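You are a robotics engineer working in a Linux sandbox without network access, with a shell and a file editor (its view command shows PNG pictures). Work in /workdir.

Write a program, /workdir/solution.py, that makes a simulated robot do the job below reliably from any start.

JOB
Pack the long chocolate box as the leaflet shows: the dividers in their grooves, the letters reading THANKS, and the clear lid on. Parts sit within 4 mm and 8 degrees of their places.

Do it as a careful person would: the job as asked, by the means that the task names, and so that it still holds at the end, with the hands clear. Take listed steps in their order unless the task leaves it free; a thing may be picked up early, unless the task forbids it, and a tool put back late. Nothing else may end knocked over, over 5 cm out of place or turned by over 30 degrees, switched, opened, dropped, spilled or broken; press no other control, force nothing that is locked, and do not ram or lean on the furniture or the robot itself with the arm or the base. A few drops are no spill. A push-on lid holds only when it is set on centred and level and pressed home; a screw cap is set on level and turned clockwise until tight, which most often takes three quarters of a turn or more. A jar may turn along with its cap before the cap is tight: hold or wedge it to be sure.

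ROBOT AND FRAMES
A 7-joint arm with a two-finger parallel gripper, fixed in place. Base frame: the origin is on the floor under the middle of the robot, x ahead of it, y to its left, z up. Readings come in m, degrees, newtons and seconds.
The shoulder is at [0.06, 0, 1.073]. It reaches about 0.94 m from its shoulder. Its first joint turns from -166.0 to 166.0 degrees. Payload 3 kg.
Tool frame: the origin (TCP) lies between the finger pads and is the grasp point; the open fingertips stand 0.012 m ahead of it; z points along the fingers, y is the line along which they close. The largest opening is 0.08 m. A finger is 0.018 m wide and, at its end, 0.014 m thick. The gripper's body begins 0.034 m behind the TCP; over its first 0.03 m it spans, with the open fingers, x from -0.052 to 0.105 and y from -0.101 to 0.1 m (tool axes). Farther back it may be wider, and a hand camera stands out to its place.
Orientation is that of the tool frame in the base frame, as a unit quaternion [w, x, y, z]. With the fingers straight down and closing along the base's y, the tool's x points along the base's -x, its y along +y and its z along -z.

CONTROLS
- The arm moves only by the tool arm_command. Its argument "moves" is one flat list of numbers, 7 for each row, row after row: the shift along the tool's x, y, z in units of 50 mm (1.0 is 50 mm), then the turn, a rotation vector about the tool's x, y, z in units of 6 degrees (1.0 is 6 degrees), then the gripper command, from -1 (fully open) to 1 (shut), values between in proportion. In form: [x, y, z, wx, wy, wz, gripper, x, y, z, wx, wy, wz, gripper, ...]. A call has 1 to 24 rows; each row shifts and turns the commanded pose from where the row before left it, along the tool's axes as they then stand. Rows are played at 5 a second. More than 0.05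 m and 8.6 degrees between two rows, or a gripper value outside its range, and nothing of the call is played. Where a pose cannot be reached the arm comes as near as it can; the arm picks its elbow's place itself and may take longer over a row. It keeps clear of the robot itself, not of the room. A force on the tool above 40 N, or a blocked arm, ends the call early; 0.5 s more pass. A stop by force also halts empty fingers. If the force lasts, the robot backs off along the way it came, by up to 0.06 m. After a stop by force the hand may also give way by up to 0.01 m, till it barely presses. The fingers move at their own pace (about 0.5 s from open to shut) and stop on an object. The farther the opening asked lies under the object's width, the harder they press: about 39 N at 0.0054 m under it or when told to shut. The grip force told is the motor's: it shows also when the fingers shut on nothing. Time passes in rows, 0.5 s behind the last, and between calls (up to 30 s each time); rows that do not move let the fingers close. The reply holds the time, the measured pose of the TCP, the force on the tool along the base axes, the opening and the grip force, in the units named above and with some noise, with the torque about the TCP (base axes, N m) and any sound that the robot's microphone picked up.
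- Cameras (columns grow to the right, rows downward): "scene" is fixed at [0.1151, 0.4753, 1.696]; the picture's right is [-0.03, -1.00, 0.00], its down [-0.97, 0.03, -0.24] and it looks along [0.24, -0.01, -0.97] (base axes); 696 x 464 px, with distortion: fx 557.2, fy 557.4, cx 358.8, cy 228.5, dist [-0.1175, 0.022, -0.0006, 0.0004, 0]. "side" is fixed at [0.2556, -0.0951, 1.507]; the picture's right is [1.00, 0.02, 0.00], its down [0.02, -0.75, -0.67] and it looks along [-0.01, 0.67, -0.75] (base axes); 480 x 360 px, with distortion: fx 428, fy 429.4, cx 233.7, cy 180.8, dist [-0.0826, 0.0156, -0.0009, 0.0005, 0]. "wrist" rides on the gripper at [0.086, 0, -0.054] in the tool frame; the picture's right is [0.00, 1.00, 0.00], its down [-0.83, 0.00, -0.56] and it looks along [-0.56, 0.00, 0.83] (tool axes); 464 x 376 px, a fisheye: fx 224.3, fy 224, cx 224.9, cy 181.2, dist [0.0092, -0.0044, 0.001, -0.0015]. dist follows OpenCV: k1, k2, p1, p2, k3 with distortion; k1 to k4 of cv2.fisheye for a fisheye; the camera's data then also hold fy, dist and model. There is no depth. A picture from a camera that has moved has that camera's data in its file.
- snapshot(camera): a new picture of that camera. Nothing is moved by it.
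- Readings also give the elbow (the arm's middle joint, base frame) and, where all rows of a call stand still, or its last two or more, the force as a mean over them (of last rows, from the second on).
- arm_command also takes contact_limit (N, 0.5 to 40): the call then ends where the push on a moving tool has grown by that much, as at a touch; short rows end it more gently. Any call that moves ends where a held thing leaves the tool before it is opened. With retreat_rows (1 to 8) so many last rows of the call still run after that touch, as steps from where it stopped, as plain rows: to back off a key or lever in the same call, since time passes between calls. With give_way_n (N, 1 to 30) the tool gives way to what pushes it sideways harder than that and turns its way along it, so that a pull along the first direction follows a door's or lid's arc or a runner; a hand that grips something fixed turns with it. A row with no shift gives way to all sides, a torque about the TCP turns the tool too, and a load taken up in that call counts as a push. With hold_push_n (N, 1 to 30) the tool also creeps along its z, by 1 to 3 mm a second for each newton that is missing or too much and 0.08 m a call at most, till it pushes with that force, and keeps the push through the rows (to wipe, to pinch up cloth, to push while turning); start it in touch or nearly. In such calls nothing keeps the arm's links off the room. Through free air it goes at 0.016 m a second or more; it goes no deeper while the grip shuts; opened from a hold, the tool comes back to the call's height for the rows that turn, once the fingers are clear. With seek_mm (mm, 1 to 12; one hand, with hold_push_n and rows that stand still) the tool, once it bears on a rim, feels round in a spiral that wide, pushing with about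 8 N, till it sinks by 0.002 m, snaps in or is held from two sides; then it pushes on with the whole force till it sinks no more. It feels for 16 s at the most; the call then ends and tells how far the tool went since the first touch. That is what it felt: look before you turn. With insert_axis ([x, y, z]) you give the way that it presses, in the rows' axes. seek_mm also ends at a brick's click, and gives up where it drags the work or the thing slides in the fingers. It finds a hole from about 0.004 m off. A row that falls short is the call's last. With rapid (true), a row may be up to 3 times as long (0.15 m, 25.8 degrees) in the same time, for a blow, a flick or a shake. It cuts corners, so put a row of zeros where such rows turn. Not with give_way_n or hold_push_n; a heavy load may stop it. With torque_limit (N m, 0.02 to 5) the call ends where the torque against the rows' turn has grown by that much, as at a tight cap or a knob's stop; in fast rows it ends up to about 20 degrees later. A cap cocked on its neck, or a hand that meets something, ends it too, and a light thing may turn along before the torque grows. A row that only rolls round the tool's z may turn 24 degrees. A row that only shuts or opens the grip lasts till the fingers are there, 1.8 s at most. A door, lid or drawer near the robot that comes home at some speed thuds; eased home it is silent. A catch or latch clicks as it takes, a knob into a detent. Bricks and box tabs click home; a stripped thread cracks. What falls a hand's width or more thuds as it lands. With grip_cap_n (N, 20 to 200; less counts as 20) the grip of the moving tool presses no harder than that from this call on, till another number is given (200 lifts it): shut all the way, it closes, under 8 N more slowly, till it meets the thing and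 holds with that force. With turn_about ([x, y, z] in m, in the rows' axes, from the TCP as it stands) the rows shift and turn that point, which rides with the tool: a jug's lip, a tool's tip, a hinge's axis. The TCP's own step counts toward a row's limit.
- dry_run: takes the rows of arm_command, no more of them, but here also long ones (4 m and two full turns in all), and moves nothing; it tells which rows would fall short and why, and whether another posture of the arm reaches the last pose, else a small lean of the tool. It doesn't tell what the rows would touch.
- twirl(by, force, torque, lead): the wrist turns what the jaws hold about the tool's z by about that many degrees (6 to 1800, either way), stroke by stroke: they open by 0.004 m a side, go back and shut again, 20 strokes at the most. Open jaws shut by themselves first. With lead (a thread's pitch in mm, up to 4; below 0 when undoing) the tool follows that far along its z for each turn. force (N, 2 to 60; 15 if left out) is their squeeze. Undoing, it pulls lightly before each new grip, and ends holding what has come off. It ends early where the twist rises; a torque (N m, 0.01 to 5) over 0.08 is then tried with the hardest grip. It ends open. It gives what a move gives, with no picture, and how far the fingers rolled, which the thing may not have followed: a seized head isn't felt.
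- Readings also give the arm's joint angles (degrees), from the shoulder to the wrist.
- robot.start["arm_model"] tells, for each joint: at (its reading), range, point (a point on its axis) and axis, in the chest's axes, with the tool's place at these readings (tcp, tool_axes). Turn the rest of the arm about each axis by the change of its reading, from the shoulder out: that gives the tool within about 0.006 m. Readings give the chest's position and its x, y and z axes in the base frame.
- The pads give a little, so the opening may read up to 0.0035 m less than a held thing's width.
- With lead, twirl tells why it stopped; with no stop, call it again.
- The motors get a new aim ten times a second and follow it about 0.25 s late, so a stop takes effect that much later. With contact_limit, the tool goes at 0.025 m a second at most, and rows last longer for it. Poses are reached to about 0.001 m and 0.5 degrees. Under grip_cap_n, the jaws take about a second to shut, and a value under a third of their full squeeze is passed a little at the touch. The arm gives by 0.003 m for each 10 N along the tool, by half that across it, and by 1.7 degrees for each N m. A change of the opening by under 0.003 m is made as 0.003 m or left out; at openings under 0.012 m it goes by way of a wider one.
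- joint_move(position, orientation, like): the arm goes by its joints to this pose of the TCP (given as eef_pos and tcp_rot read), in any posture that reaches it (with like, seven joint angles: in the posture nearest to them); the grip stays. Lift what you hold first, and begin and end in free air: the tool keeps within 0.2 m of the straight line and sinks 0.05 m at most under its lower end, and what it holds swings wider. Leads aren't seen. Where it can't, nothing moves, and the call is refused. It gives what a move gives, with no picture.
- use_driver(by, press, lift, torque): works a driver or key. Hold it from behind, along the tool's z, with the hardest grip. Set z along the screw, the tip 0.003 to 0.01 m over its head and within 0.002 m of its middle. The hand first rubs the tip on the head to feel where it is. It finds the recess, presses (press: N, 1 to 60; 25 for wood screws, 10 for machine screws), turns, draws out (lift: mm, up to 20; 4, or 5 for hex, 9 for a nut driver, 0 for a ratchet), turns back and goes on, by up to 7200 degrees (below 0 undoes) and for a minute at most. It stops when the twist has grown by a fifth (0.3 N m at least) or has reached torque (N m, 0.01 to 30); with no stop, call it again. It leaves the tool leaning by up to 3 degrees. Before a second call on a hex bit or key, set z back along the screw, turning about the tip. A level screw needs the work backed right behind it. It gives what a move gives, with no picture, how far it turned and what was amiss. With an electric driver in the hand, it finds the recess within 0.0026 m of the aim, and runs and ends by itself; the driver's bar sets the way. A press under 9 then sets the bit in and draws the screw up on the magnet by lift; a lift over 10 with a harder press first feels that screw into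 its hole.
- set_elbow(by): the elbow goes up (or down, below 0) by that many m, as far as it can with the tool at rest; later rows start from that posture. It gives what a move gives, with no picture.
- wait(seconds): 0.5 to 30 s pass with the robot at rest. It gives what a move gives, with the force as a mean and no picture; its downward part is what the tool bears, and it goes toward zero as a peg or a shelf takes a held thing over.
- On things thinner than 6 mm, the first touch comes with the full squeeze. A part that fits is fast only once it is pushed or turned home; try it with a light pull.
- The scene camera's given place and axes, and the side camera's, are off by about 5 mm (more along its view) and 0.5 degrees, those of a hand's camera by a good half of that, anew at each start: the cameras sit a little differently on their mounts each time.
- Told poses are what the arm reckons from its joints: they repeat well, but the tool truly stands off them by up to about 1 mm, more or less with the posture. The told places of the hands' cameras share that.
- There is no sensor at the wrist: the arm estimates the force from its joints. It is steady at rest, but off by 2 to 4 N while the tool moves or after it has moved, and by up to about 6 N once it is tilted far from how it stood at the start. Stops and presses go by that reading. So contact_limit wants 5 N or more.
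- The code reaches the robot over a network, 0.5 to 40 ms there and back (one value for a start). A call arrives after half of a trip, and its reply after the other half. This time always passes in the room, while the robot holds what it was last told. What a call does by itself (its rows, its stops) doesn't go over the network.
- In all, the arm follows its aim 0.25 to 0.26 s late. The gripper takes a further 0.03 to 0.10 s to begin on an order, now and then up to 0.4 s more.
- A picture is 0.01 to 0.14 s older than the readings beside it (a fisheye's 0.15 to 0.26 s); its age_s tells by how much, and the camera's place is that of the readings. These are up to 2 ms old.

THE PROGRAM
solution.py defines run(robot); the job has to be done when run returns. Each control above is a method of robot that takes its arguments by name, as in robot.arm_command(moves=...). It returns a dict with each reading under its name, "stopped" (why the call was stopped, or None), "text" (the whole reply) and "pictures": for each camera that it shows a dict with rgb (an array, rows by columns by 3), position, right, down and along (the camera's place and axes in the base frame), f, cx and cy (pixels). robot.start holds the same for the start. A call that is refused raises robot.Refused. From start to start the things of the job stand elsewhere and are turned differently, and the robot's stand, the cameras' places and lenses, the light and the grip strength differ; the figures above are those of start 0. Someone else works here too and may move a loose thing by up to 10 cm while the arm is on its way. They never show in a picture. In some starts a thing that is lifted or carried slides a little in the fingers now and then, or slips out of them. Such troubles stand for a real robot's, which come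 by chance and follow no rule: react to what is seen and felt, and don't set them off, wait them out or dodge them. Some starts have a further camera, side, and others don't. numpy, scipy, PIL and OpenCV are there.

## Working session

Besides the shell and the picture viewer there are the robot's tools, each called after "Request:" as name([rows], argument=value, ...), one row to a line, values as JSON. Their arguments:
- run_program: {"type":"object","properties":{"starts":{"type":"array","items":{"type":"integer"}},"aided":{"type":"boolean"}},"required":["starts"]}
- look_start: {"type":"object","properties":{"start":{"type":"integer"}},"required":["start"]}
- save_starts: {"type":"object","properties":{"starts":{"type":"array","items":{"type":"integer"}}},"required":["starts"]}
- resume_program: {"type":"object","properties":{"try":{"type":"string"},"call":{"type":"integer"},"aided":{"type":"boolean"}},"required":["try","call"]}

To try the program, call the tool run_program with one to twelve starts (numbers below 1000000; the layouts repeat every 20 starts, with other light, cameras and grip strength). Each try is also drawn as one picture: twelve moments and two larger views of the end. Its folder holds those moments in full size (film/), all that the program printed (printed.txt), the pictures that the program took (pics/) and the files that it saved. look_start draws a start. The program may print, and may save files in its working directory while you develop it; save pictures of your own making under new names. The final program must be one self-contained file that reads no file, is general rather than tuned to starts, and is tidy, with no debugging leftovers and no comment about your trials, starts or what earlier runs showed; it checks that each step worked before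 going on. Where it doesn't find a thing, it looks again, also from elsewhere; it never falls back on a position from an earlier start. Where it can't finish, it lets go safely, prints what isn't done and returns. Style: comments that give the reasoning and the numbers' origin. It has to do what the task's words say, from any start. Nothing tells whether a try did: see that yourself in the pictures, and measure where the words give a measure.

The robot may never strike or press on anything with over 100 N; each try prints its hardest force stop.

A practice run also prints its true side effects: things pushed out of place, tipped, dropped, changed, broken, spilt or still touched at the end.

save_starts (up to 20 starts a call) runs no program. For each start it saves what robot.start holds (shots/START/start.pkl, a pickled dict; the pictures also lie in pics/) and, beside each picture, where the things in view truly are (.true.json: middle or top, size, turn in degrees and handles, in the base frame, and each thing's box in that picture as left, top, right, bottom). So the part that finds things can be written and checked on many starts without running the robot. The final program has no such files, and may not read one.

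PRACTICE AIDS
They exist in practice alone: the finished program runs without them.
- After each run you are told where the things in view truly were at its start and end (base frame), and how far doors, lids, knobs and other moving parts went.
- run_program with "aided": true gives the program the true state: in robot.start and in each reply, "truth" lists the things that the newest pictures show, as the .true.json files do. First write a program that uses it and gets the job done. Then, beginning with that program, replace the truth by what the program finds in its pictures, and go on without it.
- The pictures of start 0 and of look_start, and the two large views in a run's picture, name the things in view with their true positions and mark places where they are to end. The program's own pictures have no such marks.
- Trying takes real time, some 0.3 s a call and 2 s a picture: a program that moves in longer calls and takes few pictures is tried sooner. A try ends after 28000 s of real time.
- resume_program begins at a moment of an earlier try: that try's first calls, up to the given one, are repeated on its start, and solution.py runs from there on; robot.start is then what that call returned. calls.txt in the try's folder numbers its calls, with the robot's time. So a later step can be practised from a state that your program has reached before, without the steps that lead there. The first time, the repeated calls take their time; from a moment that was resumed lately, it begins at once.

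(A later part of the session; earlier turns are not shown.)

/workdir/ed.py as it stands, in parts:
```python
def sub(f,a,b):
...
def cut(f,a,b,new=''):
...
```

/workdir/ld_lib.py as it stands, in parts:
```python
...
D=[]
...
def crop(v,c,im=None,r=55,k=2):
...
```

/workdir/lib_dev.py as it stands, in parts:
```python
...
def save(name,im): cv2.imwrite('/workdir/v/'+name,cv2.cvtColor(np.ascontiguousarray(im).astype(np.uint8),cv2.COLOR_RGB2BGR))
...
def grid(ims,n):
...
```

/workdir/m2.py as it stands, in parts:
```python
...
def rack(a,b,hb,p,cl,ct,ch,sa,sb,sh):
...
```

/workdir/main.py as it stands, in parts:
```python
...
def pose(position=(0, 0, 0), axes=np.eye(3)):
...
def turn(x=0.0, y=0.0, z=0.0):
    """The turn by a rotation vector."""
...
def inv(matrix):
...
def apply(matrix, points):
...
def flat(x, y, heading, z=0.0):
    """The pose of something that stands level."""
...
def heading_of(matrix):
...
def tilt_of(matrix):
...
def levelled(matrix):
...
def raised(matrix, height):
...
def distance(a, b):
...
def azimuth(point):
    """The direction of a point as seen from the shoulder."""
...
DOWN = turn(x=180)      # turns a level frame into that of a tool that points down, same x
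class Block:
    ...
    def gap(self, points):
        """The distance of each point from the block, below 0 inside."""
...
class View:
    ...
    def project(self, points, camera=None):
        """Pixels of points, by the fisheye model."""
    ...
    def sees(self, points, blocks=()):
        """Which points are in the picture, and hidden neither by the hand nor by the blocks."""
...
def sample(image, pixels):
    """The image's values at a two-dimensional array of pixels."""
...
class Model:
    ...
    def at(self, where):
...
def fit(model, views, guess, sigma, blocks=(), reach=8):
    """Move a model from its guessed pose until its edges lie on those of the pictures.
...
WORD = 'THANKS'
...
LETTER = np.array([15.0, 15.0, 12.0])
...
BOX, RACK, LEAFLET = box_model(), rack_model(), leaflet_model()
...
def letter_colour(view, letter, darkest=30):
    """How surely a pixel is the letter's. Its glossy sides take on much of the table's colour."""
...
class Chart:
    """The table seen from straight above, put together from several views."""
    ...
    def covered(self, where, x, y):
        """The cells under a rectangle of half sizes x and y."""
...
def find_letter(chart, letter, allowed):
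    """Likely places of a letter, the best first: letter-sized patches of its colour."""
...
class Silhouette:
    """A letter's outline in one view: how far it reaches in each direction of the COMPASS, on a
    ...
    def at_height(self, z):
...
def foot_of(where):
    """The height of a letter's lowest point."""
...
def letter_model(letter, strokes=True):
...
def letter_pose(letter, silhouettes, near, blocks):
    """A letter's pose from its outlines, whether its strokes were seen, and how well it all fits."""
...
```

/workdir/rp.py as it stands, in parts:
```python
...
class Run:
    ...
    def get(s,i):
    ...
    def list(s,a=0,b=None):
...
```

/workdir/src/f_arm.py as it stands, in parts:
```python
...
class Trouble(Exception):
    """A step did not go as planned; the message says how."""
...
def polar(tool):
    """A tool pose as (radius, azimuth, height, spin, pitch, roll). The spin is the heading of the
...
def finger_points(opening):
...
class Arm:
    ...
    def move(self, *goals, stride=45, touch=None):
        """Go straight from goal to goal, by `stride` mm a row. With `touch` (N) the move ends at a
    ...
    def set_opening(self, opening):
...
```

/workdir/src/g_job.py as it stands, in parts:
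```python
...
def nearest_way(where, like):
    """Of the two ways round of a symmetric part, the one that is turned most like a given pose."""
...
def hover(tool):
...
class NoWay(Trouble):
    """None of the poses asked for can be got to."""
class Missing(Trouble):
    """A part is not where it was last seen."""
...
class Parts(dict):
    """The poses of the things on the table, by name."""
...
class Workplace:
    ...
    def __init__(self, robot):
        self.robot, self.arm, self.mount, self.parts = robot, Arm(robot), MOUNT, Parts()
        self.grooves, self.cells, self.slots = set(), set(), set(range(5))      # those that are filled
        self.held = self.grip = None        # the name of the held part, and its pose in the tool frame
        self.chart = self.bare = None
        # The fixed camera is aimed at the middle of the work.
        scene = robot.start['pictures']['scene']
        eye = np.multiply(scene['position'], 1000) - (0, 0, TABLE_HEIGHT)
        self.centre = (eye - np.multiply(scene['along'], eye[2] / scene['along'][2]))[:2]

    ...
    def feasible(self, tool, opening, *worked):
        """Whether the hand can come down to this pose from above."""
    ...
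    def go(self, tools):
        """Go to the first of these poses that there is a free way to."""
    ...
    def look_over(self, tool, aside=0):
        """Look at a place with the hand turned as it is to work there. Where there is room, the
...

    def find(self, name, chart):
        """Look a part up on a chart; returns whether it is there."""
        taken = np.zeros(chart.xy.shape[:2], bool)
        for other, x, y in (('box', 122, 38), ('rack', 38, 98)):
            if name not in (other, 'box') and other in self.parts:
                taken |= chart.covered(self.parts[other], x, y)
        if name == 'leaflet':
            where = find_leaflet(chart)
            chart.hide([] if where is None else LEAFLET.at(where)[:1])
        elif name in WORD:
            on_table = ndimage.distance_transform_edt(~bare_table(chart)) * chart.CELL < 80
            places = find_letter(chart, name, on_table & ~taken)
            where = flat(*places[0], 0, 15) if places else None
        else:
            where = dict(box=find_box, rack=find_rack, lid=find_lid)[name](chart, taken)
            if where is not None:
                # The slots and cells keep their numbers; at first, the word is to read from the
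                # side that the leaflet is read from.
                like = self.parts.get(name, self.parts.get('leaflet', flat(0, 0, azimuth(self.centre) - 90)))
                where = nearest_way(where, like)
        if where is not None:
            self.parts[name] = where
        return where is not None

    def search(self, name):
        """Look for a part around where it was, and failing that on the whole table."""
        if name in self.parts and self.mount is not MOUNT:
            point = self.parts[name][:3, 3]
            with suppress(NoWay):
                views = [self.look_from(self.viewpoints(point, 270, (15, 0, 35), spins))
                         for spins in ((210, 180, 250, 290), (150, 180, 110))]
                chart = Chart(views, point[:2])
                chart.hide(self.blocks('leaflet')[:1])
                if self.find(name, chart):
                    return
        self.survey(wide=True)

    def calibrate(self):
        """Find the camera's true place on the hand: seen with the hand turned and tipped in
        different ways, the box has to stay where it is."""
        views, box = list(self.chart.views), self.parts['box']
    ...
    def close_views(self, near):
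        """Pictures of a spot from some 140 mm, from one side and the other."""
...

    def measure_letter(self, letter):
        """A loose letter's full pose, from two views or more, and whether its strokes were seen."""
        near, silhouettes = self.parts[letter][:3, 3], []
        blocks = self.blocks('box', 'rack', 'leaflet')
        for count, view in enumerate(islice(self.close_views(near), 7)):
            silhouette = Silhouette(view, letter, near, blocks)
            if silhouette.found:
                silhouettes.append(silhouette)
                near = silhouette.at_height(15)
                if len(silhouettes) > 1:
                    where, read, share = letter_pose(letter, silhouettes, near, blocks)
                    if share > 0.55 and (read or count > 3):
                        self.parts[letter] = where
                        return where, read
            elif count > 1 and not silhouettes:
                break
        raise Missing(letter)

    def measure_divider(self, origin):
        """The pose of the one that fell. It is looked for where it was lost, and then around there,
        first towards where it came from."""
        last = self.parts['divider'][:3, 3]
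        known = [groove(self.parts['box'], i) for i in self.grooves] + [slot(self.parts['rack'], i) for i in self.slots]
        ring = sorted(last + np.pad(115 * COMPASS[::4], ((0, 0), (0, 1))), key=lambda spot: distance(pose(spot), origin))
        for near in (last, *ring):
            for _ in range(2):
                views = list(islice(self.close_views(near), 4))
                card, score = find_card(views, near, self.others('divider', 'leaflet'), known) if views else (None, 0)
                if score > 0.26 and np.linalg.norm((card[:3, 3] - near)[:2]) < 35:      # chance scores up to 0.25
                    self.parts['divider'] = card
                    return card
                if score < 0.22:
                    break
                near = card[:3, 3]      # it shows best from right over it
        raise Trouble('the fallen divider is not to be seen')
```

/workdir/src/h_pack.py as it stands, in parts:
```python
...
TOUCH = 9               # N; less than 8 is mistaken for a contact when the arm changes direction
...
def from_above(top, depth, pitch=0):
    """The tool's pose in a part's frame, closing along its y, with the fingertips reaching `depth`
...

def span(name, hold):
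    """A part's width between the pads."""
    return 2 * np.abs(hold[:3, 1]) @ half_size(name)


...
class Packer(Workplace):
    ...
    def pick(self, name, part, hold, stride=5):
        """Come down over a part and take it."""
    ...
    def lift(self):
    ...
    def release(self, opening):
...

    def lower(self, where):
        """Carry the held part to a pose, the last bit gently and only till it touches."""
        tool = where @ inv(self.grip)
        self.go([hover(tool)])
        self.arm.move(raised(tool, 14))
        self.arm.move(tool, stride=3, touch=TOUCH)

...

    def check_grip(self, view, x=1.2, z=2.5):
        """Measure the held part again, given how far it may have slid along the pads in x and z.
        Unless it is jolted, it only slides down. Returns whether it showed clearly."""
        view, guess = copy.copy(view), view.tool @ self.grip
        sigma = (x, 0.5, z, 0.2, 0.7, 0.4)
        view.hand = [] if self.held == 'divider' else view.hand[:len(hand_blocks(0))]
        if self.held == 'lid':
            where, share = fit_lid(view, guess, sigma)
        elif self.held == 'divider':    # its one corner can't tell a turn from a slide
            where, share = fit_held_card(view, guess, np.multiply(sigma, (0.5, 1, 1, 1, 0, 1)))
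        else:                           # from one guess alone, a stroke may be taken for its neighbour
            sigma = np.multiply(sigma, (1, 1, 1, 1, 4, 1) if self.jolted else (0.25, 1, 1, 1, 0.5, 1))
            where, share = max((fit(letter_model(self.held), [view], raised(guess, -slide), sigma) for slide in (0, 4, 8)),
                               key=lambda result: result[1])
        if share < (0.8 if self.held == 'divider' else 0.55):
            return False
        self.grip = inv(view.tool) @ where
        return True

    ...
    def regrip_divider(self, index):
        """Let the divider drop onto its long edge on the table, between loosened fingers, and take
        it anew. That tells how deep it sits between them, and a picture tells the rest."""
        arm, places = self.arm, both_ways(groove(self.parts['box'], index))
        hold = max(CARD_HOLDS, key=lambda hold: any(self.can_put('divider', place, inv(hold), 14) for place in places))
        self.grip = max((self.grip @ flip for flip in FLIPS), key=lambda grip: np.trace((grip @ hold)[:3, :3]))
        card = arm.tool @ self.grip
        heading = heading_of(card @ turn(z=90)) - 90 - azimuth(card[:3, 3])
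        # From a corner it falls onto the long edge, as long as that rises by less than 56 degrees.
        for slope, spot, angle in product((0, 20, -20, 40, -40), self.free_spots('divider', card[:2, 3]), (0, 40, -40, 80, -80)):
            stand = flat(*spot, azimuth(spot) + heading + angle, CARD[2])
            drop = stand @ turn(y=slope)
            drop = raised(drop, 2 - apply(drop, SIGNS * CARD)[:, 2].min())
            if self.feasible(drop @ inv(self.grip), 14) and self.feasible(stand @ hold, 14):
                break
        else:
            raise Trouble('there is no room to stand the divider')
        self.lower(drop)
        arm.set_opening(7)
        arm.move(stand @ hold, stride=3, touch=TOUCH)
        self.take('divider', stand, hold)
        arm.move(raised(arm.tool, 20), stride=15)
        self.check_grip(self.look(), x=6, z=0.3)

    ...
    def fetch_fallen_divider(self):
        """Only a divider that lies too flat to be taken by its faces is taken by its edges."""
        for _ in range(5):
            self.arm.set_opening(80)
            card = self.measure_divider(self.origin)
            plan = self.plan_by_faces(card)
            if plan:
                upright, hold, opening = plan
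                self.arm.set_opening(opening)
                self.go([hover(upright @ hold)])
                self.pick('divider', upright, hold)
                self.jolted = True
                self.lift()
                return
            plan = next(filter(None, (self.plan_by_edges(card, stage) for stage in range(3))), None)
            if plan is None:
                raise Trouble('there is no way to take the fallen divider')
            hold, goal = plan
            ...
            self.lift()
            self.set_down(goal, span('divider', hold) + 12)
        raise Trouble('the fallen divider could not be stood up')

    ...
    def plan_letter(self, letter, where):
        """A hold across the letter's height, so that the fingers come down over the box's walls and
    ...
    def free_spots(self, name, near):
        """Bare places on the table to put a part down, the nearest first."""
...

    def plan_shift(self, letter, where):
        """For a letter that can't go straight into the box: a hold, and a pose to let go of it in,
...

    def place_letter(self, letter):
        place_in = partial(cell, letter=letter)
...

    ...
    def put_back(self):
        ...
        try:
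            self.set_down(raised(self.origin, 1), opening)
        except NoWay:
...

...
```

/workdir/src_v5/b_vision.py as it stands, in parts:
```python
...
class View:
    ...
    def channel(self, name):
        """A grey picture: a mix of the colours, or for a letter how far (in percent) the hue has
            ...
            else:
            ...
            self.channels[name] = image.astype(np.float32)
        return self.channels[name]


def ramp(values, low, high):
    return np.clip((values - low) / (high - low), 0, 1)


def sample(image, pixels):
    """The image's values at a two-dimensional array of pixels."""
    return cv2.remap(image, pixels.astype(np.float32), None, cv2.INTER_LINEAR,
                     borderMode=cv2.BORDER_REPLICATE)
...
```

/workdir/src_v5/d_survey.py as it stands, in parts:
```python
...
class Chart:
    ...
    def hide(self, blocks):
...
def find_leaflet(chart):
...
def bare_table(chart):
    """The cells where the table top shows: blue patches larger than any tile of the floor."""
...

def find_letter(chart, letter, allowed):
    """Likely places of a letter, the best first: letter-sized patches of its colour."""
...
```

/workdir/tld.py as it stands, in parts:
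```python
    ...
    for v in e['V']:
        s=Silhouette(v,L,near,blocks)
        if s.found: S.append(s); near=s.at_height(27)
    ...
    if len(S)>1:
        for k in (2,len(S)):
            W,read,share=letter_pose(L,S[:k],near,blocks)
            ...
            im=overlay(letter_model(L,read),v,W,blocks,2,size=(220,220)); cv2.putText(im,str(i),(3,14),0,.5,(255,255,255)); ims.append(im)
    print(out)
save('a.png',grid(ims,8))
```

View /workdir/v/a.png

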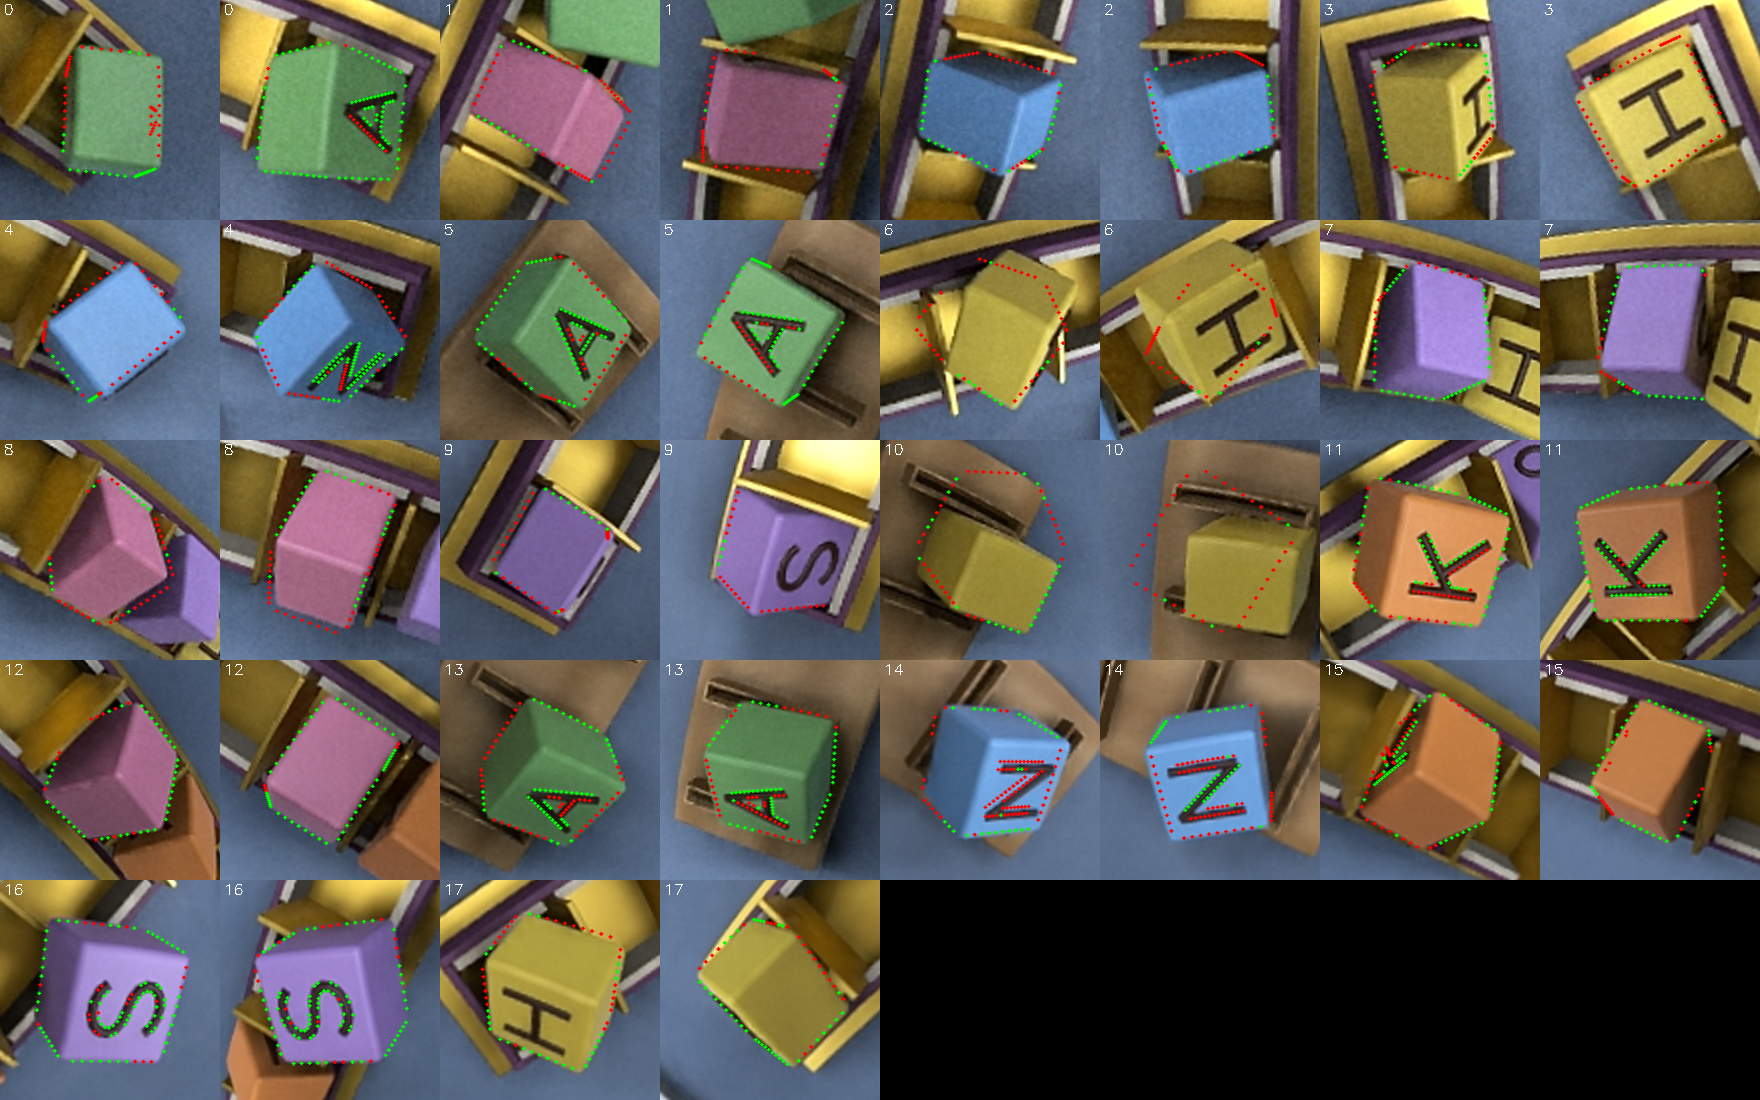

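```bash
cd /workdir && python -c "
from ld_lib import *
ims=[]
for i in (3,6,10,17):
    e=D[i]
    for v in e['V'][:2]:
        h=v.hue
        ims+=[crop(v,e['c'],r=70,k=1.5)]
        for im in ((h[...,0]+.1)/.5*255,(-h[...,1])/1.5*255,letter_colour(v,'H',14)*255):
            ims.append(crop(v,e['c'],cv2.applyColorMap(im.clip(0,255).astype(np.uint8),cv2.COLORMAP_TURBO)[...,::-1],r=70,k=1.5))
        px=v.project(e['c'][None]+(0,0,5))[0].astype(int); print(i,np.median(h[px[1]-8:px[1]+8,px[0]-8:px[0]+8].reshape(-1,2),0).round(2))
save('a.png',grid(ims,8))
"
```

```text
3 [ 0.1  -0.81]
3 [ 0.08 -0.67]
6 [ 0.08 -0.84]
6 [ 0.1  -0.82]
10 [ 0.1  -0.88]
10 [ 0.11 -0.89]
17 [ 0.1  -0.81]
17 [ 0.11 -0.81]
```

View /workdir/v/a.png

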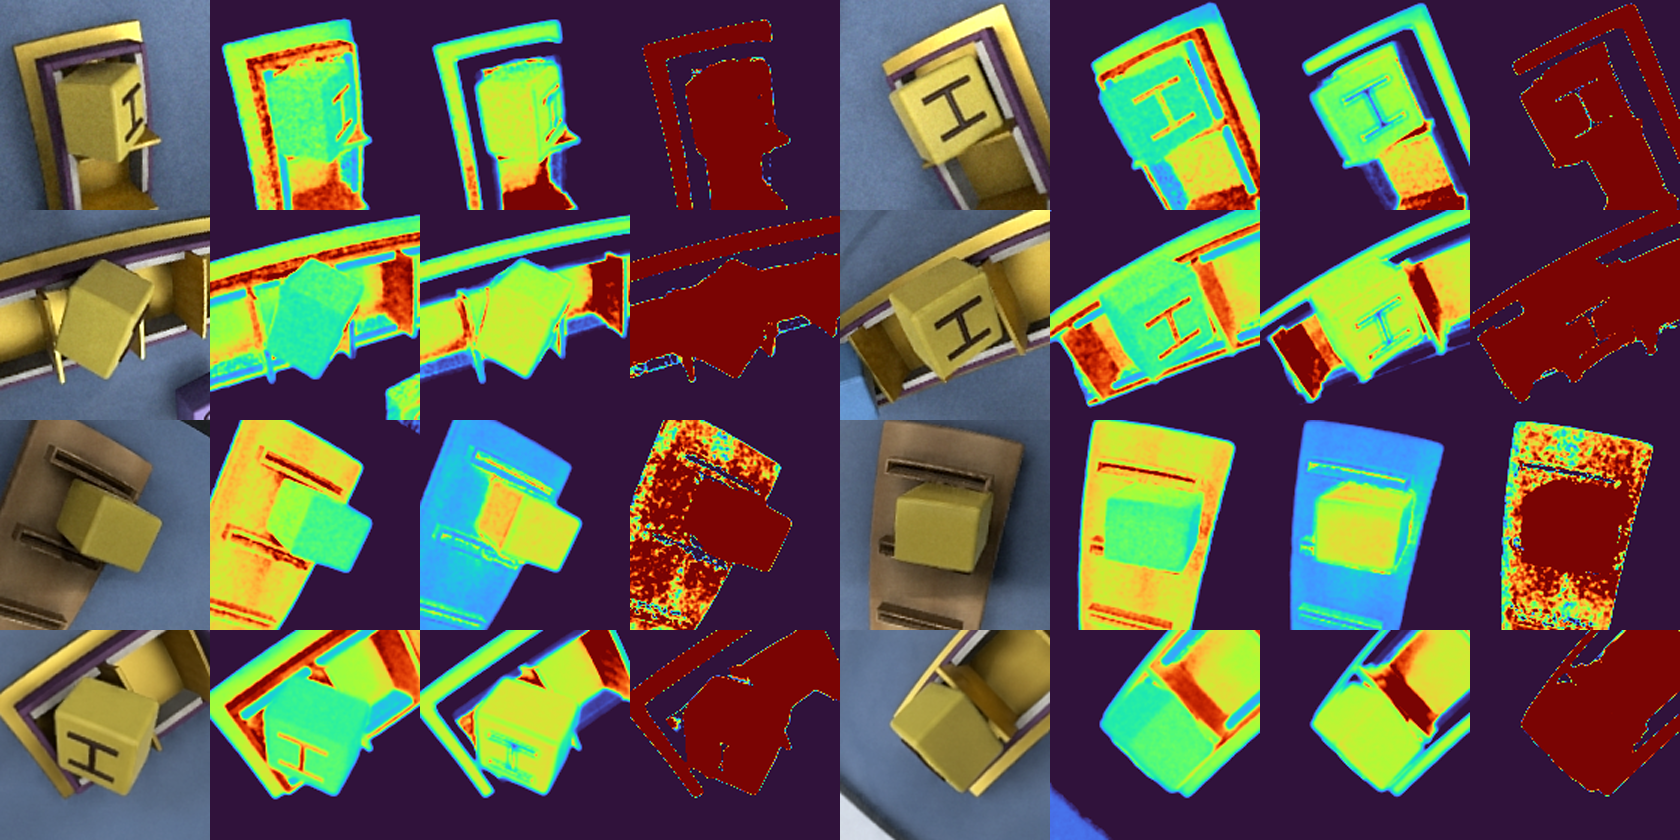

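```bash
cd /workdir && python -c "
from ld_lib import *
P=lambda a:np.percentile(a,(5,25,50,75,95)).round(2)
for i,e in enumerate(D):
    if e['letter'] not in 'HK': continue
    g=np.mgrid[-8:8.1:1,-8:8.1:1,0:1].reshape(3,17,17).transpose(1,2,0)
    a=np.concatenate([sample(v.hue,v.project(g+e['c'])).reshape(-1,2) for v in e['V']])
    print(i,e['letter'],P(a[:,0]),P(a[:,1]),P(a[:,0]+.12*a[:,1]))
for i,e in enumerate(D):
    w=e['parts'][e['what']]
    g=np.mgrid[-100:100.1:1,-14:14.1:1,0:1].reshape(3,201,29).transpose(1,2,0)+(0,0,10)
    g=apply(w@turn(z=90*(e['what']=='rack')),g*(.85,1,1)); far=np.linalg.norm(g-e['c'],axis=-1)>32
    a=np.concatenate([sample(v.hue,v.project(g))[far&v.sees(g)] for v in e['V']]); a=a[a[:,1]<(-.6 if e['what']=='box' else -.2)]
    print(i,e['what'],P(a[:,0]),P(a[:,1]),P(a[:,0]+.12*a[:,1]))
"
```

```text
3 H [0.07 0.08 0.09 0.11 0.2 ] [-0.89 -0.82 -0.73 -0.65 -0.46] [-0.02 -0.01  0.    0.02  0.14]
6 H [0.08 0.09 0.1  0.11 0.2 ] [-0.86 -0.84 -0.78 -0.74 -0.65] [-0.03 -0.01  0.01  0.02  0.1 ]
10 H [0.09 0.1  0.1  0.12 0.15] [-0.98 -0.9  -0.87 -0.8  -0.71] [-0.01 -0.    0.    0.01  0.04]
11 K [0.33 0.37 0.41 0.44 0.45] [-0.58 -0.54 -0.47 -0.42 -0.3 ] [0.29 0.32 0.35 0.37 0.39]
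15 K [0.36 0.38 0.42 0.43 0.47] [-0.65 -0.57 -0.52 -0.47 -0.41] [0.31 0.33 0.36 0.36 0.39]
17 H [0.08 0.09 0.1  0.11 0.12] [-0.88 -0.86 -0.83 -0.79 -0.69] [-0.02 -0.01 -0.    0.01  0.03]
0 box [0.15 0.18 0.21 0.26 0.34] [-1.64 -1.21 -0.93 -0.84 -0.74] [0.06 0.08 0.1  0.12 0.16]
1 box [0.18 0.23 0.31 0.34 0.38] [-2.02 -1.72 -1.48 -1.02 -0.79] [0.08 0.1  0.12 0.14 0.19]
2 box [0.13 0.17 0.24 0.33 0.37] [-2.05 -1.56 -1.04 -0.81 -0.72] [0.04 0.07 0.1  0.13 0.17]
3 box [0.09 0.23 0.32 0.35 0.39] [-2.15 -1.71 -1.41 -0.98 -0.71] [0.   0.09 0.13 0.15 0.2 ]
4 box [0.17 0.2  0.24 0.29 0.35] [-1.76 -1.31 -1.08 -0.91 -0.76] [0.07 0.09 0.1  0.14 0.16]
5 rack [-0.25  0.18  0.2   0.23  0.3 ] [-0.57 -0.4  -0.34 -0.31 -0.28] [-0.29  0.15  0.16  0.18  0.23]
6 box [0.09 0.15 0.19 0.3  0.37] [-1.98 -1.31 -0.89 -0.81 -0.69] [-0.    0.05  0.08  0.12  0.17]
7 box [0.08 0.15 0.21 0.31 0.38] [-1.84 -1.39 -0.94 -0.82 -0.7 ] [-0.01  0.05  0.09  0.13  0.19]
8 box [0.08 0.11 0.23 0.35 0.42] [-1.84 -1.47 -0.98 -0.75 -0.62] [-0.01  0.02  0.11  0.16  0.24]
9 box [0.07 0.14 0.17 0.24 0.33] [-1.68 -1.11 -0.86 -0.78 -0.65] [-0.01  0.04  0.07  0.1   0.15]
10 rack [0.16 0.19 0.21 0.26 0.36] [-0.78 -0.49 -0.35 -0.31 -0.28] [0.13 0.15 0.17 0.2  0.28]
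11 box [0.16 0.2  0.31 0.37 0.44] [-1.96 -1.69 -1.29 -0.9  -0.7 ] [0.06 0.09 0.14 0.17 0.27]
12 box [0.16 0.19 0.24 0.34 0.53] [-1.84 -1.45 -0.97 -0.88 -0.71] [0.06 0.08 0.1  0.14 0.43]
13 rack [-0.02  0.17  0.19  0.21  0.28] [-0.83 -0.43 -0.35 -0.31 -0.27] [-0.06  0.14  0.15  0.17  0.22]
14 rack [0.16 0.19 0.2  0.22 0.29] [-0.51 -0.34 -0.31 -0.29 -0.25] [0.13 0.15 0.16 0.18 0.23]
15 box [0.18 0.21 0.25 0.29 0.37] [-1.76 -1.31 -1.09 -0.93 -0.76] [0.08 0.09 0.11 0.14 0.18]
16 box [0.14 0.21 0.28 0.35 0.47] [-2.05 -1.64 -1.12 -0.85 -0.69] [0.04 0.09 0.12 0.14 0.38]
17 box [0.11 0.16 0.2  0.31 0.47] [-1.71 -1.16 -0.88 -0.81 -0.66] [0.02 0.06 0.09 0.14 0.35]
```

```bash
cd /workdir && cat > /tmp/e.py <<'EOF'
from ed import *
sub('src/b_vision.py','''        return self.channels[name]

''','''        return self.channels[name]

    def be_picky(self, letter):
        """On the box or the rack, H and K have to be told from gold and wood. By this measure of
        redness H has 0, gold 0.05 to 0.2, wood 0.15 to 0.23, and K 0.35."""
        redness = self.hue @ np.float32((1, 0.12))
        keep = dict(H=1 - ramp(redness, 0.03, 0.06), K=ramp(redness, 0.23, 0.29)).get(letter, 1)
        self.channels[letter] = self.channel(letter) * keep

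''')
sub('tld.py',"        s=Silhouette","        v.be_picky(L); s=Silhouette")
sub('tld.py',"    print(out)","""    ch=Chart(e['V'][:3],e['at']); pl=find_letter(ch,L,ch.covered(p.parts['box'],122,38)|ch.covered(p.parts['rack'],38,98))
    print(out,[(x-e['c'][:2]).round() for x in pl])""")
EOF
python /tmp/e.py && python build.py log; python tld.py; grep -n "search" runs/030_start126/trace.txt | head -3 | cut -c1-150;  python ls.py 030_start126 '' 48 56 | cut -c1-110
```

```text
0 A box tilt 67 found 4 | [1. 1. 1.] 66 True 0.76 | [1. 1. 0.] 67 True 0.68 [array([-3.,  5.])]
1 T box tilt 90 found 4 | [3. 2. 5.] 81 False 0.47 | [1. 0. 3.] 91 False 0.79 [array([3., 0.])]
2 N box tilt 90 found 4 | [-0.  1. -4.] 102 False 0.38 | [ 1. -0.  0.] 86 False 0.53 [array([-4.,  5.])]
3 H box tilt 40 found 4 | [1. 3. 2.] 29 True 0.51 | [0. 1. 0.] 41 True 0.75 [array([-1.,  5.])]
4 N box tilt 56 found 4 | [ 0.  1. -2.] 125 False 0.68 | [-0.  1. -2.] 55 True 0.56 [array([0., 5.])]
5 A rack tilt 19 found 4 | [ 0.  1. -2.] 18 True 0.98 | [ 0.  1. -2.] 18 True 0.92 [array([ 2., -2.])]
6 H box tilt 50 found 4 | [-0.  0. -0.] 142 False 0.58 | [-0.  1. -1.] 50 True 0.81 [array([-2.,  1.]), array([  -4., -102.])]
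7 S box tilt 90 found 4 | [-0.  1. -4.] 128 False 0.65 | [ 1. -0. -0.] 86 False 0.70 [array([-4., -1.])]
8 T box tilt 90 found 4 | [1. 0. 4.] 89 False 0.79 | [ 1. -0.  4.] 90 False 0.83 [array([12.,  0.])]
9 S box tilt 52 found 4 | [ 1.  2. -3.] 132 False 0.59 | [-0.  1. -4.] 130 False 0.66 [array([4., 4.])]
10 H rack tilt 90 found 4 | [-1.  1. -2.] 90 False 0.67 | [-0.  0. -2.] 90 False 0.56 [array([ 1., -2.])]
11 K box tilt 1 found 4 | [-1. -1. -0.] 0 True 0.78 | [-1. -1. -0.] 0 True 0.74 [array([ 1., -4.])]
12 T box tilt 90 found 4 | [ 2.  3. -4.] 161 False 0.44 | [-0. -0.  0.] 88 False 0.74 [array([ 3., -0.]), array([70., 85.])]
13 A rack tilt 26 found 4 | [ 0.  0. -2.] 25 True 0.99 | [-0.  0. -2.] 25 True 0.94 [array([-2., -0.])]
14 N rack tilt 17 found 4 | [-0.  1. -3.] 19 True 0.82 | [-0.  2. -4.] 15 True 0.67 [array([3., 3.])]
15 K box tilt 90 found 4 | [0. 1. 1.] 89 False 0.66 | [0. 1. 0.] 91 True 0.62 [array([-3.,  4.])]
16 S box tilt 1 found 4 | [-0.  0. -0.] 0 True 0.86 | [-0.  0. -0.] 0 True 0.77 [array([-5.,  5.])]
17 H box tilt 52 found 4 | [-1.  0.  1.] 52 True 0.89 | [-0. -0.  1.] 51 True 0.68 [array([ 3., -2.])]
248:174 pic36 dry_run recover/search/look_from/go/way_to/accepts rows=3 t=None p=None f=None w=None   
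249:175 pic36 arm_command recover/search/look_from/go/move rows=7 t=221.5 p=[0.3857, 0.1091, 0.9144] f=[0.8, -0.8, -2.6] w=0.041   
251:176 pic37 snapshot recover/search/look_from rows=0 t=None p=None f=None w=None   
48 shows/refit p33 0.86 -0.4 0.4 -0.3 -0.1 -0.1 0.0
49 place_letter/shows p33 1.00 -0.2 0.5 0.8 -0.3 0.8 0.1
50 measure_letter/letter_pose p34,35 0.97 -0.6 0.2 1.0 4.4 3.6 0.4
51 fetch_letter/take_letter p36 0.01 -0.0 2.2 0.0 -0.0 -0.0 0.1
52 measure_letter/letter_pose p39,40 0.96 -0.1 -0.4 0.3 -2.6 0.4 -0.3
53 fetch_letter/take_letter p41 0.89 0.5 -0.6 -0.0 0.1 0.6 -0.0
54 insert/refit p42 0.94 0.4 -0.7 -0.1 -0.0 -0.0 -0.0
55 insert/check_grip p42 0.75 -0.2 -0.3 -0.2 -0.0 1.0 -0.1
```

View /workdir/v/a.png

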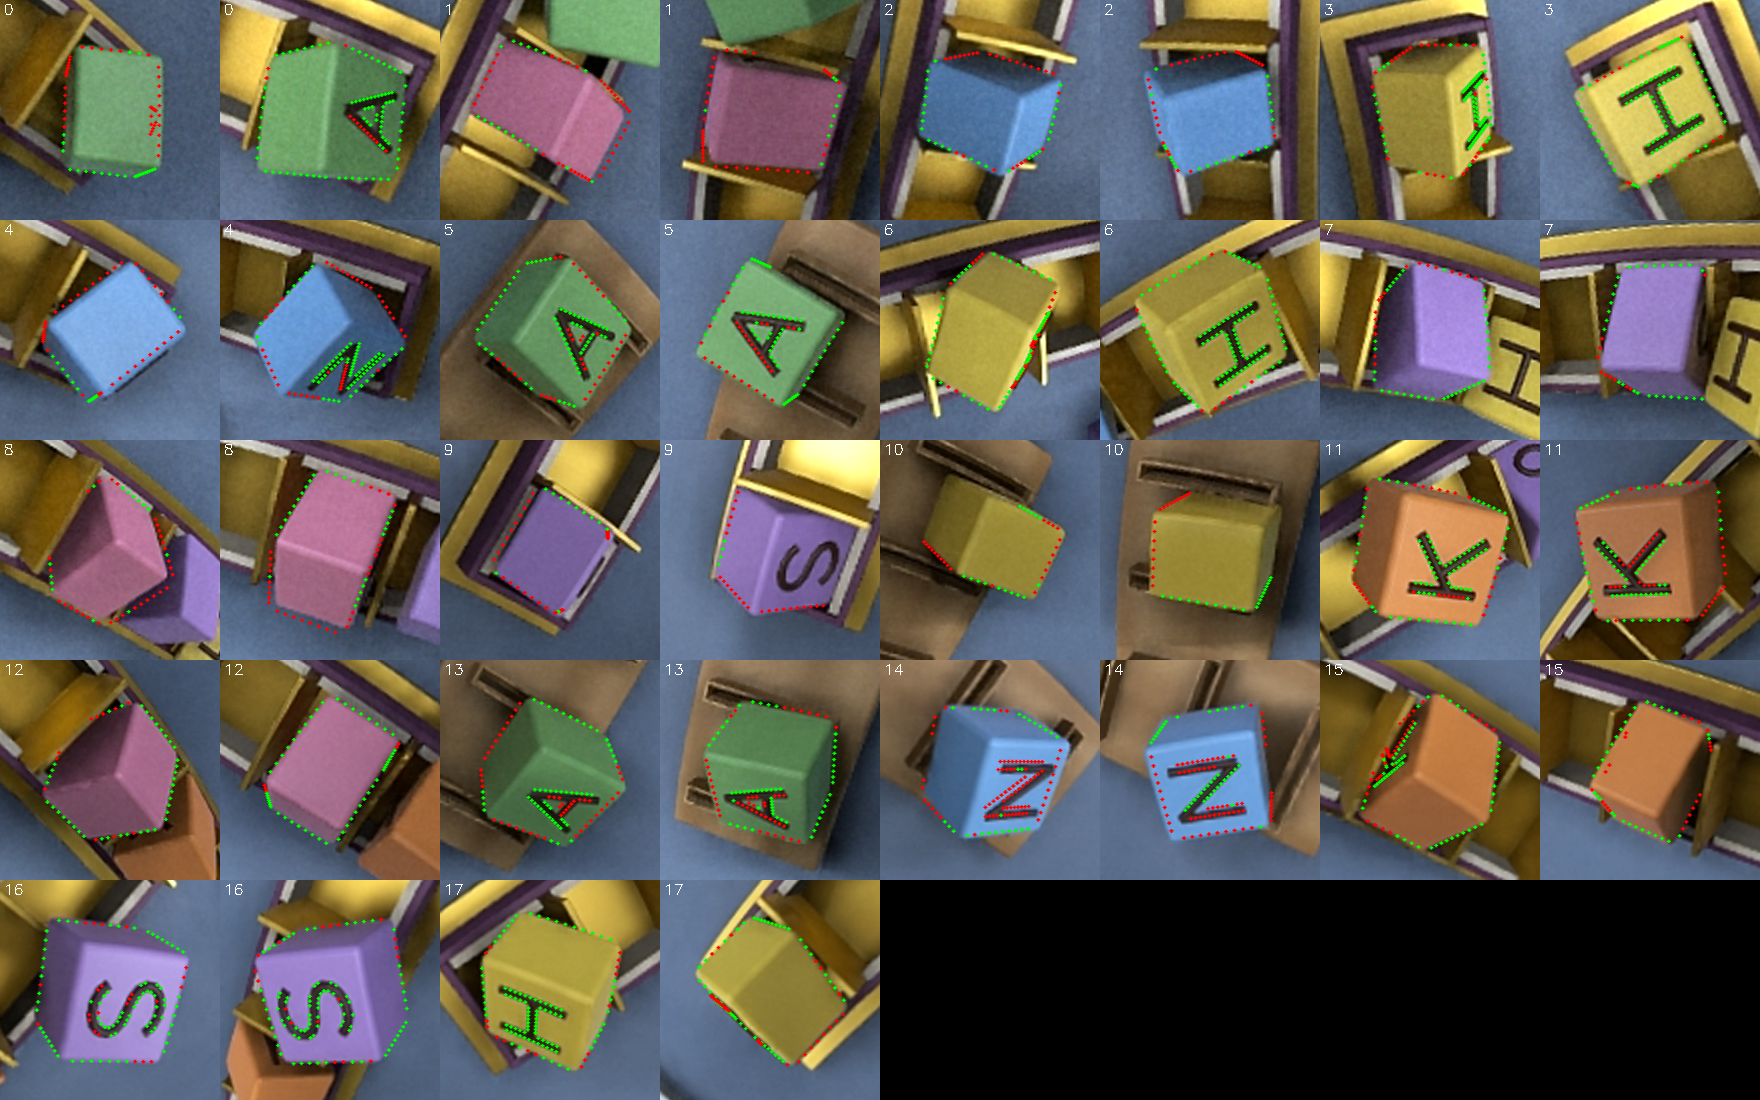

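```bash
cd /workdir && cat > /tmp/e.py <<'EOF'
from ed import *
f='src/g_job.py'
sub(f,'''        self.chart = self.bare = None
''','''        self.chart = self.bare = None
        self.alarms = []                    # each letter that was not found close up, and where
''')
cut(f,'    def find(self, name, chart):','    def search(self, name):','''    def find(self, name, chart):
        """Look a part up on a chart; returns whether it is there."""
        taken = np.zeros(chart.xy.shape[:2], bool)
        for other, x, y in (('box', 122, 38), ('rack', 38, 98)):
            if name not in (other, 'box') and other in self.parts:
                taken |= chart.covered(self.parts[other], x, y)
        if name in WORD:
            return self.find_letter(name, chart, taken)
        if name == 'leaflet':
            where = find_leaflet(chart)
            chart.hide([] if where is None else LEAFLET.at(where)[:1])
        else:
            where = dict(box=find_box, rack=find_rack, lid=find_lid)[name](chart, taken)
            if where is not None:
                # The slots and cells keep their numbers; at first, the word is to read from the
                # side that the leaflet is read from.
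                like = self.parts.get(name, self.parts.get('leaflet', flat(0, 0, azimuth(self.centre) - 90)))
                where = nearest_way(where, like)
        if where is not None:
            self.parts[name] = where
        return where is not None

    def find_letter(self, letter, chart, taken):
        """On the table or, after a fall, on the box or the rack. A place that has been a false alarm
        is only tried again when there is no better one."""
        def alarms(place):
            return sum(name == letter and distance(place, other) < 25 for name, other in self.alarms)

        on_table = ndimage.distance_transform_edt(~bare_table(chart)) * chart.CELL < 80
        places = [flat(*spot, 0, 15) for spot in letter_patches(chart, letter, on_table & ~taken)]
        for view in chart.views:
            view.be_picky(letter)
        places += [flat(*spot, 0, 27) for spot in letter_patches(chart, letter, taken)]
        if places:
            self.parts[letter] = min(places, key=alarms)
        return any(not alarms(place) for place in places)

    def aloft(self, where):
        """Whether a letter lies on the box or the rack."""
        return min(block.gap((*where[:2, 3], 3)) for block in self.blocks('box', 'rack')) < 8

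''')
cut(f,'    def measure_letter(self, letter):','    def measure_divider','''    def measure_letter(self, letter):
        """A loose letter's full pose, from two views or more, and whether its strokes were seen.
        On the box or the rack it is partly hidden, so more views and fewer edges are asked for."""
        near, aloft, silhouettes = self.parts[letter][:3, 3], self.aloft(self.parts[letter]), []
        blocks = self.blocks('box', 'rack', 'leaflet')
        for count, view in enumerate(islice(self.close_views(near), 7)):
            if aloft:
                view.be_picky(letter)
            silhouette = Silhouette(view, letter, near, blocks)
            if silhouette.found:
                silhouettes.append(silhouette)
                near = silhouette.at_height(27 if aloft else 15)
                if len(silhouettes) > 1 + aloft:
                    where, read, share = letter_pose(letter, silhouettes, near, blocks)
                    if share > 0.55 - 0.1 * aloft and (read or count > 3):
                        self.parts[letter] = where
                        return where, read
            elif count > 1 and not silhouettes:
                break
        self.alarms.append((letter, self.parts[letter]))
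        raise Missing(letter)

''')
sub('src/d_survey.py','def find_letter(chart, letter, allowed):','def letter_patches(chart, letter, allowed):')
f='src/h_pack.py'
cut(f,'    def lower(self, where):','    def check_grip','''    def lower(self, wheres):
        """Carry the held part to the first of these poses that there is a way to, the last bit
        gently and only till it touches; returns that pose."""
        for where in wheres:
            tool = where @ inv(self.grip)
            with suppress(NoWay):
                self.go([hover(tool)])
                self.arm.move(raised(tool, 14))
                self.arm.move(tool, stride=3, touch=TOUCH)
                return where
        raise NoWay(f'there is no free way to set the {self.held} down')

    def set_down(self, wheres, opening):
        self.parts[self.held] = self.lower(wheres)
        self.release(opening)

''')
sub(f,"self.lower(drop)","self.lower([drop])")
sub(f,"self.set_down(goal, span","self.set_down([goal], span")
sub(f,"self.set_down(raised(self.origin, 1), opening)","self.set_down([raised(self.origin, 1)], opening)")
cut(f,'    def plan_shift(self, letter, where):','    def place_letter','''    def letter_drops(self, letter, hold, pitch, spin, spots):
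        """Poses to let go of a letter in, with the hand at that pitch and as near that spin as may be.
        If the letter is upright then, it has to be able to go on into the box."""
        for spot, heading in product(spots, sorted(range(100, 380, 30), key=lambda heading: abs(heading - spin))):
            drop = flat(*spot, azimuth(spot) + heading) @ DOWN @ turn(y=pitch) @ pose(axes=hold[:3, :3].T)
            drop = raised(drop, 0.7 - foot_of(drop))
            if self.feasible(drop @ hold, 54, letter) and (tilt_of(drop) > 45 or self.plan_letter(
                    letter, flat(*spot, heading_of(drop), LETTER[2])) is not None):
                yield drop

    def plan_shift(self, letter, where):
        """For a letter that can't go straight into the box: a hold, and some poses to let go of it in."""
        spots = self.free_spots(letter, where[:2, 3])
        for _, hold, pitch in sorted(letter_moves(where), key=lambda move: move[0]):
            if all(self.feasible(where @ hold, span(letter, hold) + more, letter) for more in (12, -4)):
                drops = list(islice(self.letter_drops(letter, hold, pitch, polar(where @ hold)[3], spots), 20))
                if drops:
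                    return hold, drops
        raise Trouble(f'there is no way to take the {letter}')

    def take_letter(self, letter, where, read, hold):
        self.arm.set_opening(span(letter, hold) + 12)
        view, aloft = self.look_over(where @ hold), self.aloft(where)
        if aloft:
            view.be_picky(letter)
        sigma = np.where(np.abs(where[2, :3]) > 0.7, 0.3, 1.5)      # it can't have moved up or down
        seen, share = fit(letter_model(letter, read), [view], where, (*sigma, *(0.6 / sigma)),
                          self.blocks('box', 'rack', 'leaflet'), 6)
        if share < (0.3 if aloft else 0.5):
            raise Missing(letter)
        self.pick(letter, seen, hold)
        self.jolted = tilt_of(seen) % 90 > 5        # a propped letter's tilt is only roughly known
        self.lift()

    def fetch_letter(self, letter):
        for _ in range(5):
            self.arm.set_opening(80)
            where, read = self.measure_letter(letter)
            hold = self.plan_letter(letter, where) if read and not self.aloft(where) else None
            if hold is not None:
                self.take_letter(letter, where, read, hold)
                return
            hold, drops = self.plan_shift(letter, where)
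            self.take_letter(letter, where, read, hold)
            self.set_down(drops, 54)
        raise Trouble(f'the {letter} could not be turned up')

''')
sub(f,'''def span(name, hold):''','''def letter_moves(where):
    """Ways to shift a letter: how unwelcome each is, the hold, and the hand's pitch on letting go.
    One that lies on its side or face is tipped over its edge. Else it is only carried off; in a
    tight spot by its corners, by its very top, or with the hand aslant."""
    faces = (turn(), turn(x=180), turn(x=90), turn(x=-90), turn(y=90), turn(y=-90))
    resting = max(faces, key=lambda face: (where @ face)[2, 2])
    top, propped = np.abs(resting[:3, 2]) @ LETTER, tilt_of(where @ resting)
    for spin in range(0, 360, 90) if propped < 20 else ():
        frame = resting @ turn(z=spin)
        side = frame[2, 0]          # 1 where the strokes face the camera
        if side > 0.9 or tilt_of(where) > 135:
            yield from ((0, frame @ from_above(top, 18, pitch), last) for pitch, last in ((-18, 45), (-10, 48)))
        elif side < -0.9:
            yield from ((1, frame @ from_above(top, 18, pitch), last) for pitch, last in ((45, -18), (38, -20)))
    level, top = inv(where) @ levelled(where @ resting), np.abs(where[2, :3]) @ LETTER
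    for spin, (depth, roll), pitch in product(range(0, 360, 15), ((top + 1, 0), (13, 0), (7, 0), (12, 15), (12, -15)),
                                              (0, 10, -10, 17, -17, -23, 30, 40)):
        hold = level @ turn(z=spin) @ from_above(top, depth, pitch) @ turn(x=roll)
        twist = np.degrees(np.arccos(min(np.abs(hold[:3, 1]).max(), 1)))        # between the pads and its faces
        yield 2 + abs(pitch) + 2 * twist + (20 + twist) * max(13 - depth, 0) + 20 * abs(roll) - 0.1 * depth + 3, hold, pitch


def span(name, hold):''')
sub('tld.py','find_letter(ch','letter_patches(ch')
sub('tld.py',"        for v in e['V'][:2]:","""        p.free_spots=lambda n,near:[apply(p.parts['box'],(x,y,0))[:2] for x,y in ((0,-120),(0,120),(100,-120),(-100,-120))]
        p.parts=Parts({k:v for k,v in p.parts.items() if k not in WORD}); p.parts[L]=W
        try:
            h,dr=p.plan_shift(L,W); T=W@h; b=inv(p.parts[e['what']])@T
            out+=f" || aloft {p.aloft(W)} tips {apply(T,finger_points(30))[:,2].min():.0f} c {W[2,3]:.0f} top {np.abs(W[2,:3])@LETTER+W[2,3]:.0f} lean {tilt_of(T@DOWN):.0f} head {heading_of(b):.0f} span {span(L,h):.0f} ax {np.abs(h[:3,1]).round(2)} {len(dr)}"
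        except Trouble as t: out+=str(t)
        for v in e['V'][:2]:""")
sub('tld.py',"for k in (2,len(S)):","for k in (len(S),):")
EOF
python /tmp/e.py && python build.py log; time python tld.py | cut -c1-200; python tfar.py | tail -1
```

```text
0 A box tilt 67 found 4 | [1. 1. 0.] 67 True 0.68 || aloft True tips 41 c 30 top 54 lean 0 head -52 span 38 ax [0.23 0.31 0.92] 20 [array([-3.,  5.])]
1 T box tilt 90 found 4 | [1. 0. 3.] 91 False 0.79 || aloft True tips 36 c 28 top 49 lean 0 head 91 span 25 ax [0.   0.03 1.  ] 20 [array([3., 0.])]
2 N box tilt 90 found 4 | [ 1. -0.  0.] 86 False 0.53 || aloft True tips 34 c 25 top 47 lean 0 head -83 span 27 ax [0.05 0.04 1.  ] 20 [array([-4.,  5.])]
3 H box tilt 40 found 4 | [0. 1. 0.] 41 True 0.75 || aloft True tips 22 c 23 top 42 lean 0 head -178 span 38 ax [0.   0.76 0.65] 20 [array([-1.,  5.])]
4 N box tilt 56 found 4 | [-0.  1. -2.] 55 True 0.56 || aloft True tips 38 c 29 top 51 lean 0 head -37 span 38 ax [0.11 0.97 0.21] 20 [array([0., 5.])]
5 A rack tilt 19 found 4 | [ 0.  1. -2.] 18 True 0.92 || aloft True tips 23 c 24 top 41 lean 0 head -94 span 31 ax [0.   1.   0.03] 20 [array([ 2., -2.])]
6 H box tilt 50 found 4 | [-0.  1. -1.] 50 True 0.81 || aloft True tips 33 c 34 top 57 lean 0 head -18 span 39 ax [0.96 0.2  0.18] 20 [array([-2.,  1.]), array([  -4., -102.])]
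7 S box tilt 90 found 4 | [ 1. -0. -0.] 86 False 0.70 || aloft True tips 34 c 25 top 47 lean 0 head -90 span 27 ax [0.05 0.04 1.  ] 20 [array([-4., -1.])]
8 T box tilt 90 found 4 | [ 1. -0.  4.] 90 False 0.83 || aloft True tips 35 c 28 top 48 lean 0 head -91 span 24 ax [0. 0. 1.] 20 [array([12.,  0.])]
9 S box tilt 52 found 4 | [-0.  1. -4.] 130 False 0.66 || aloft True tips 26 c 19 top 39 lean 0 head -1 span 38 ax [0.   0.65 0.76] 20 [array([4., 4.])]
10 H rack tilt 90 found 4 | [-0.  0. -2.] 90 False 0.56 || aloft True tips 20 c 23 top 38 lean 18 head 94 span 30 ax [1. 0. 0.] 16 [array([ 1., -2.])]
11 K box tilt 1 found 4 | [-1. -1. -0.] 0 True 0.74 || aloft True tips 41 c 42 top 54 lean 0 head -129 span 30 ax [0. 1. 0.] 20 [array([ 1., -4.])]
12 T box tilt 90 found 4 | [-0. -0.  0.] 88 False 0.74 || aloft True tips 34 c 25 top 47 lean 0 head -87 span 25 ax [0.03 0.02 1.  ] 20 [array([ 3., -0.]), array([70., 85.])]
13 A rack tilt 26 found 4 | [-0.  0. -2.] 25 True 0.94 || aloft True tips 24 c 25 top 43 lean 0 head -81 span 31 ax [0.   1.   0.03] 20 [array([-2., -0.])]
14 N rack tilt 17 found 4 | [-0.  2. -4.] 15 True 0.67 || aloft True tips 23 c 24 top 41 lean 0 head -61 span 33 ax [1.   0.02 0.09] 20 [array([3., 3.])]
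15 K box tilt 90 found 4 | [0. 1. 0.] 91 True 0.62 || aloft True tips 33 c 25 top 46 lean 0 head 88 span 25 ax [0.01 0.01 1.  ] 20 [array([-3.,  4.])]
16 S box tilt 1 found 4 | [-0.  0. -0.] 0 True 0.77 || aloft True tips 41 c 42 top 54 lean 0 head -55 span 30 ax [1. 0. 0.] 20 [array([-5.,  5.])]
17 H box tilt 52 found 4 | [-0. -0.  1.] 51 True 0.68 || aloft True tips 41 c 31 top 54 lean 0 head -23 span 43 ax [0.9  0.31 0.29] 20 [array([ 3., -2.])]
{'none': 9, 'direct': 56, 'shift': 52}
real	0m33.308s
user	0m34.576s
sys	0m0.807s
```

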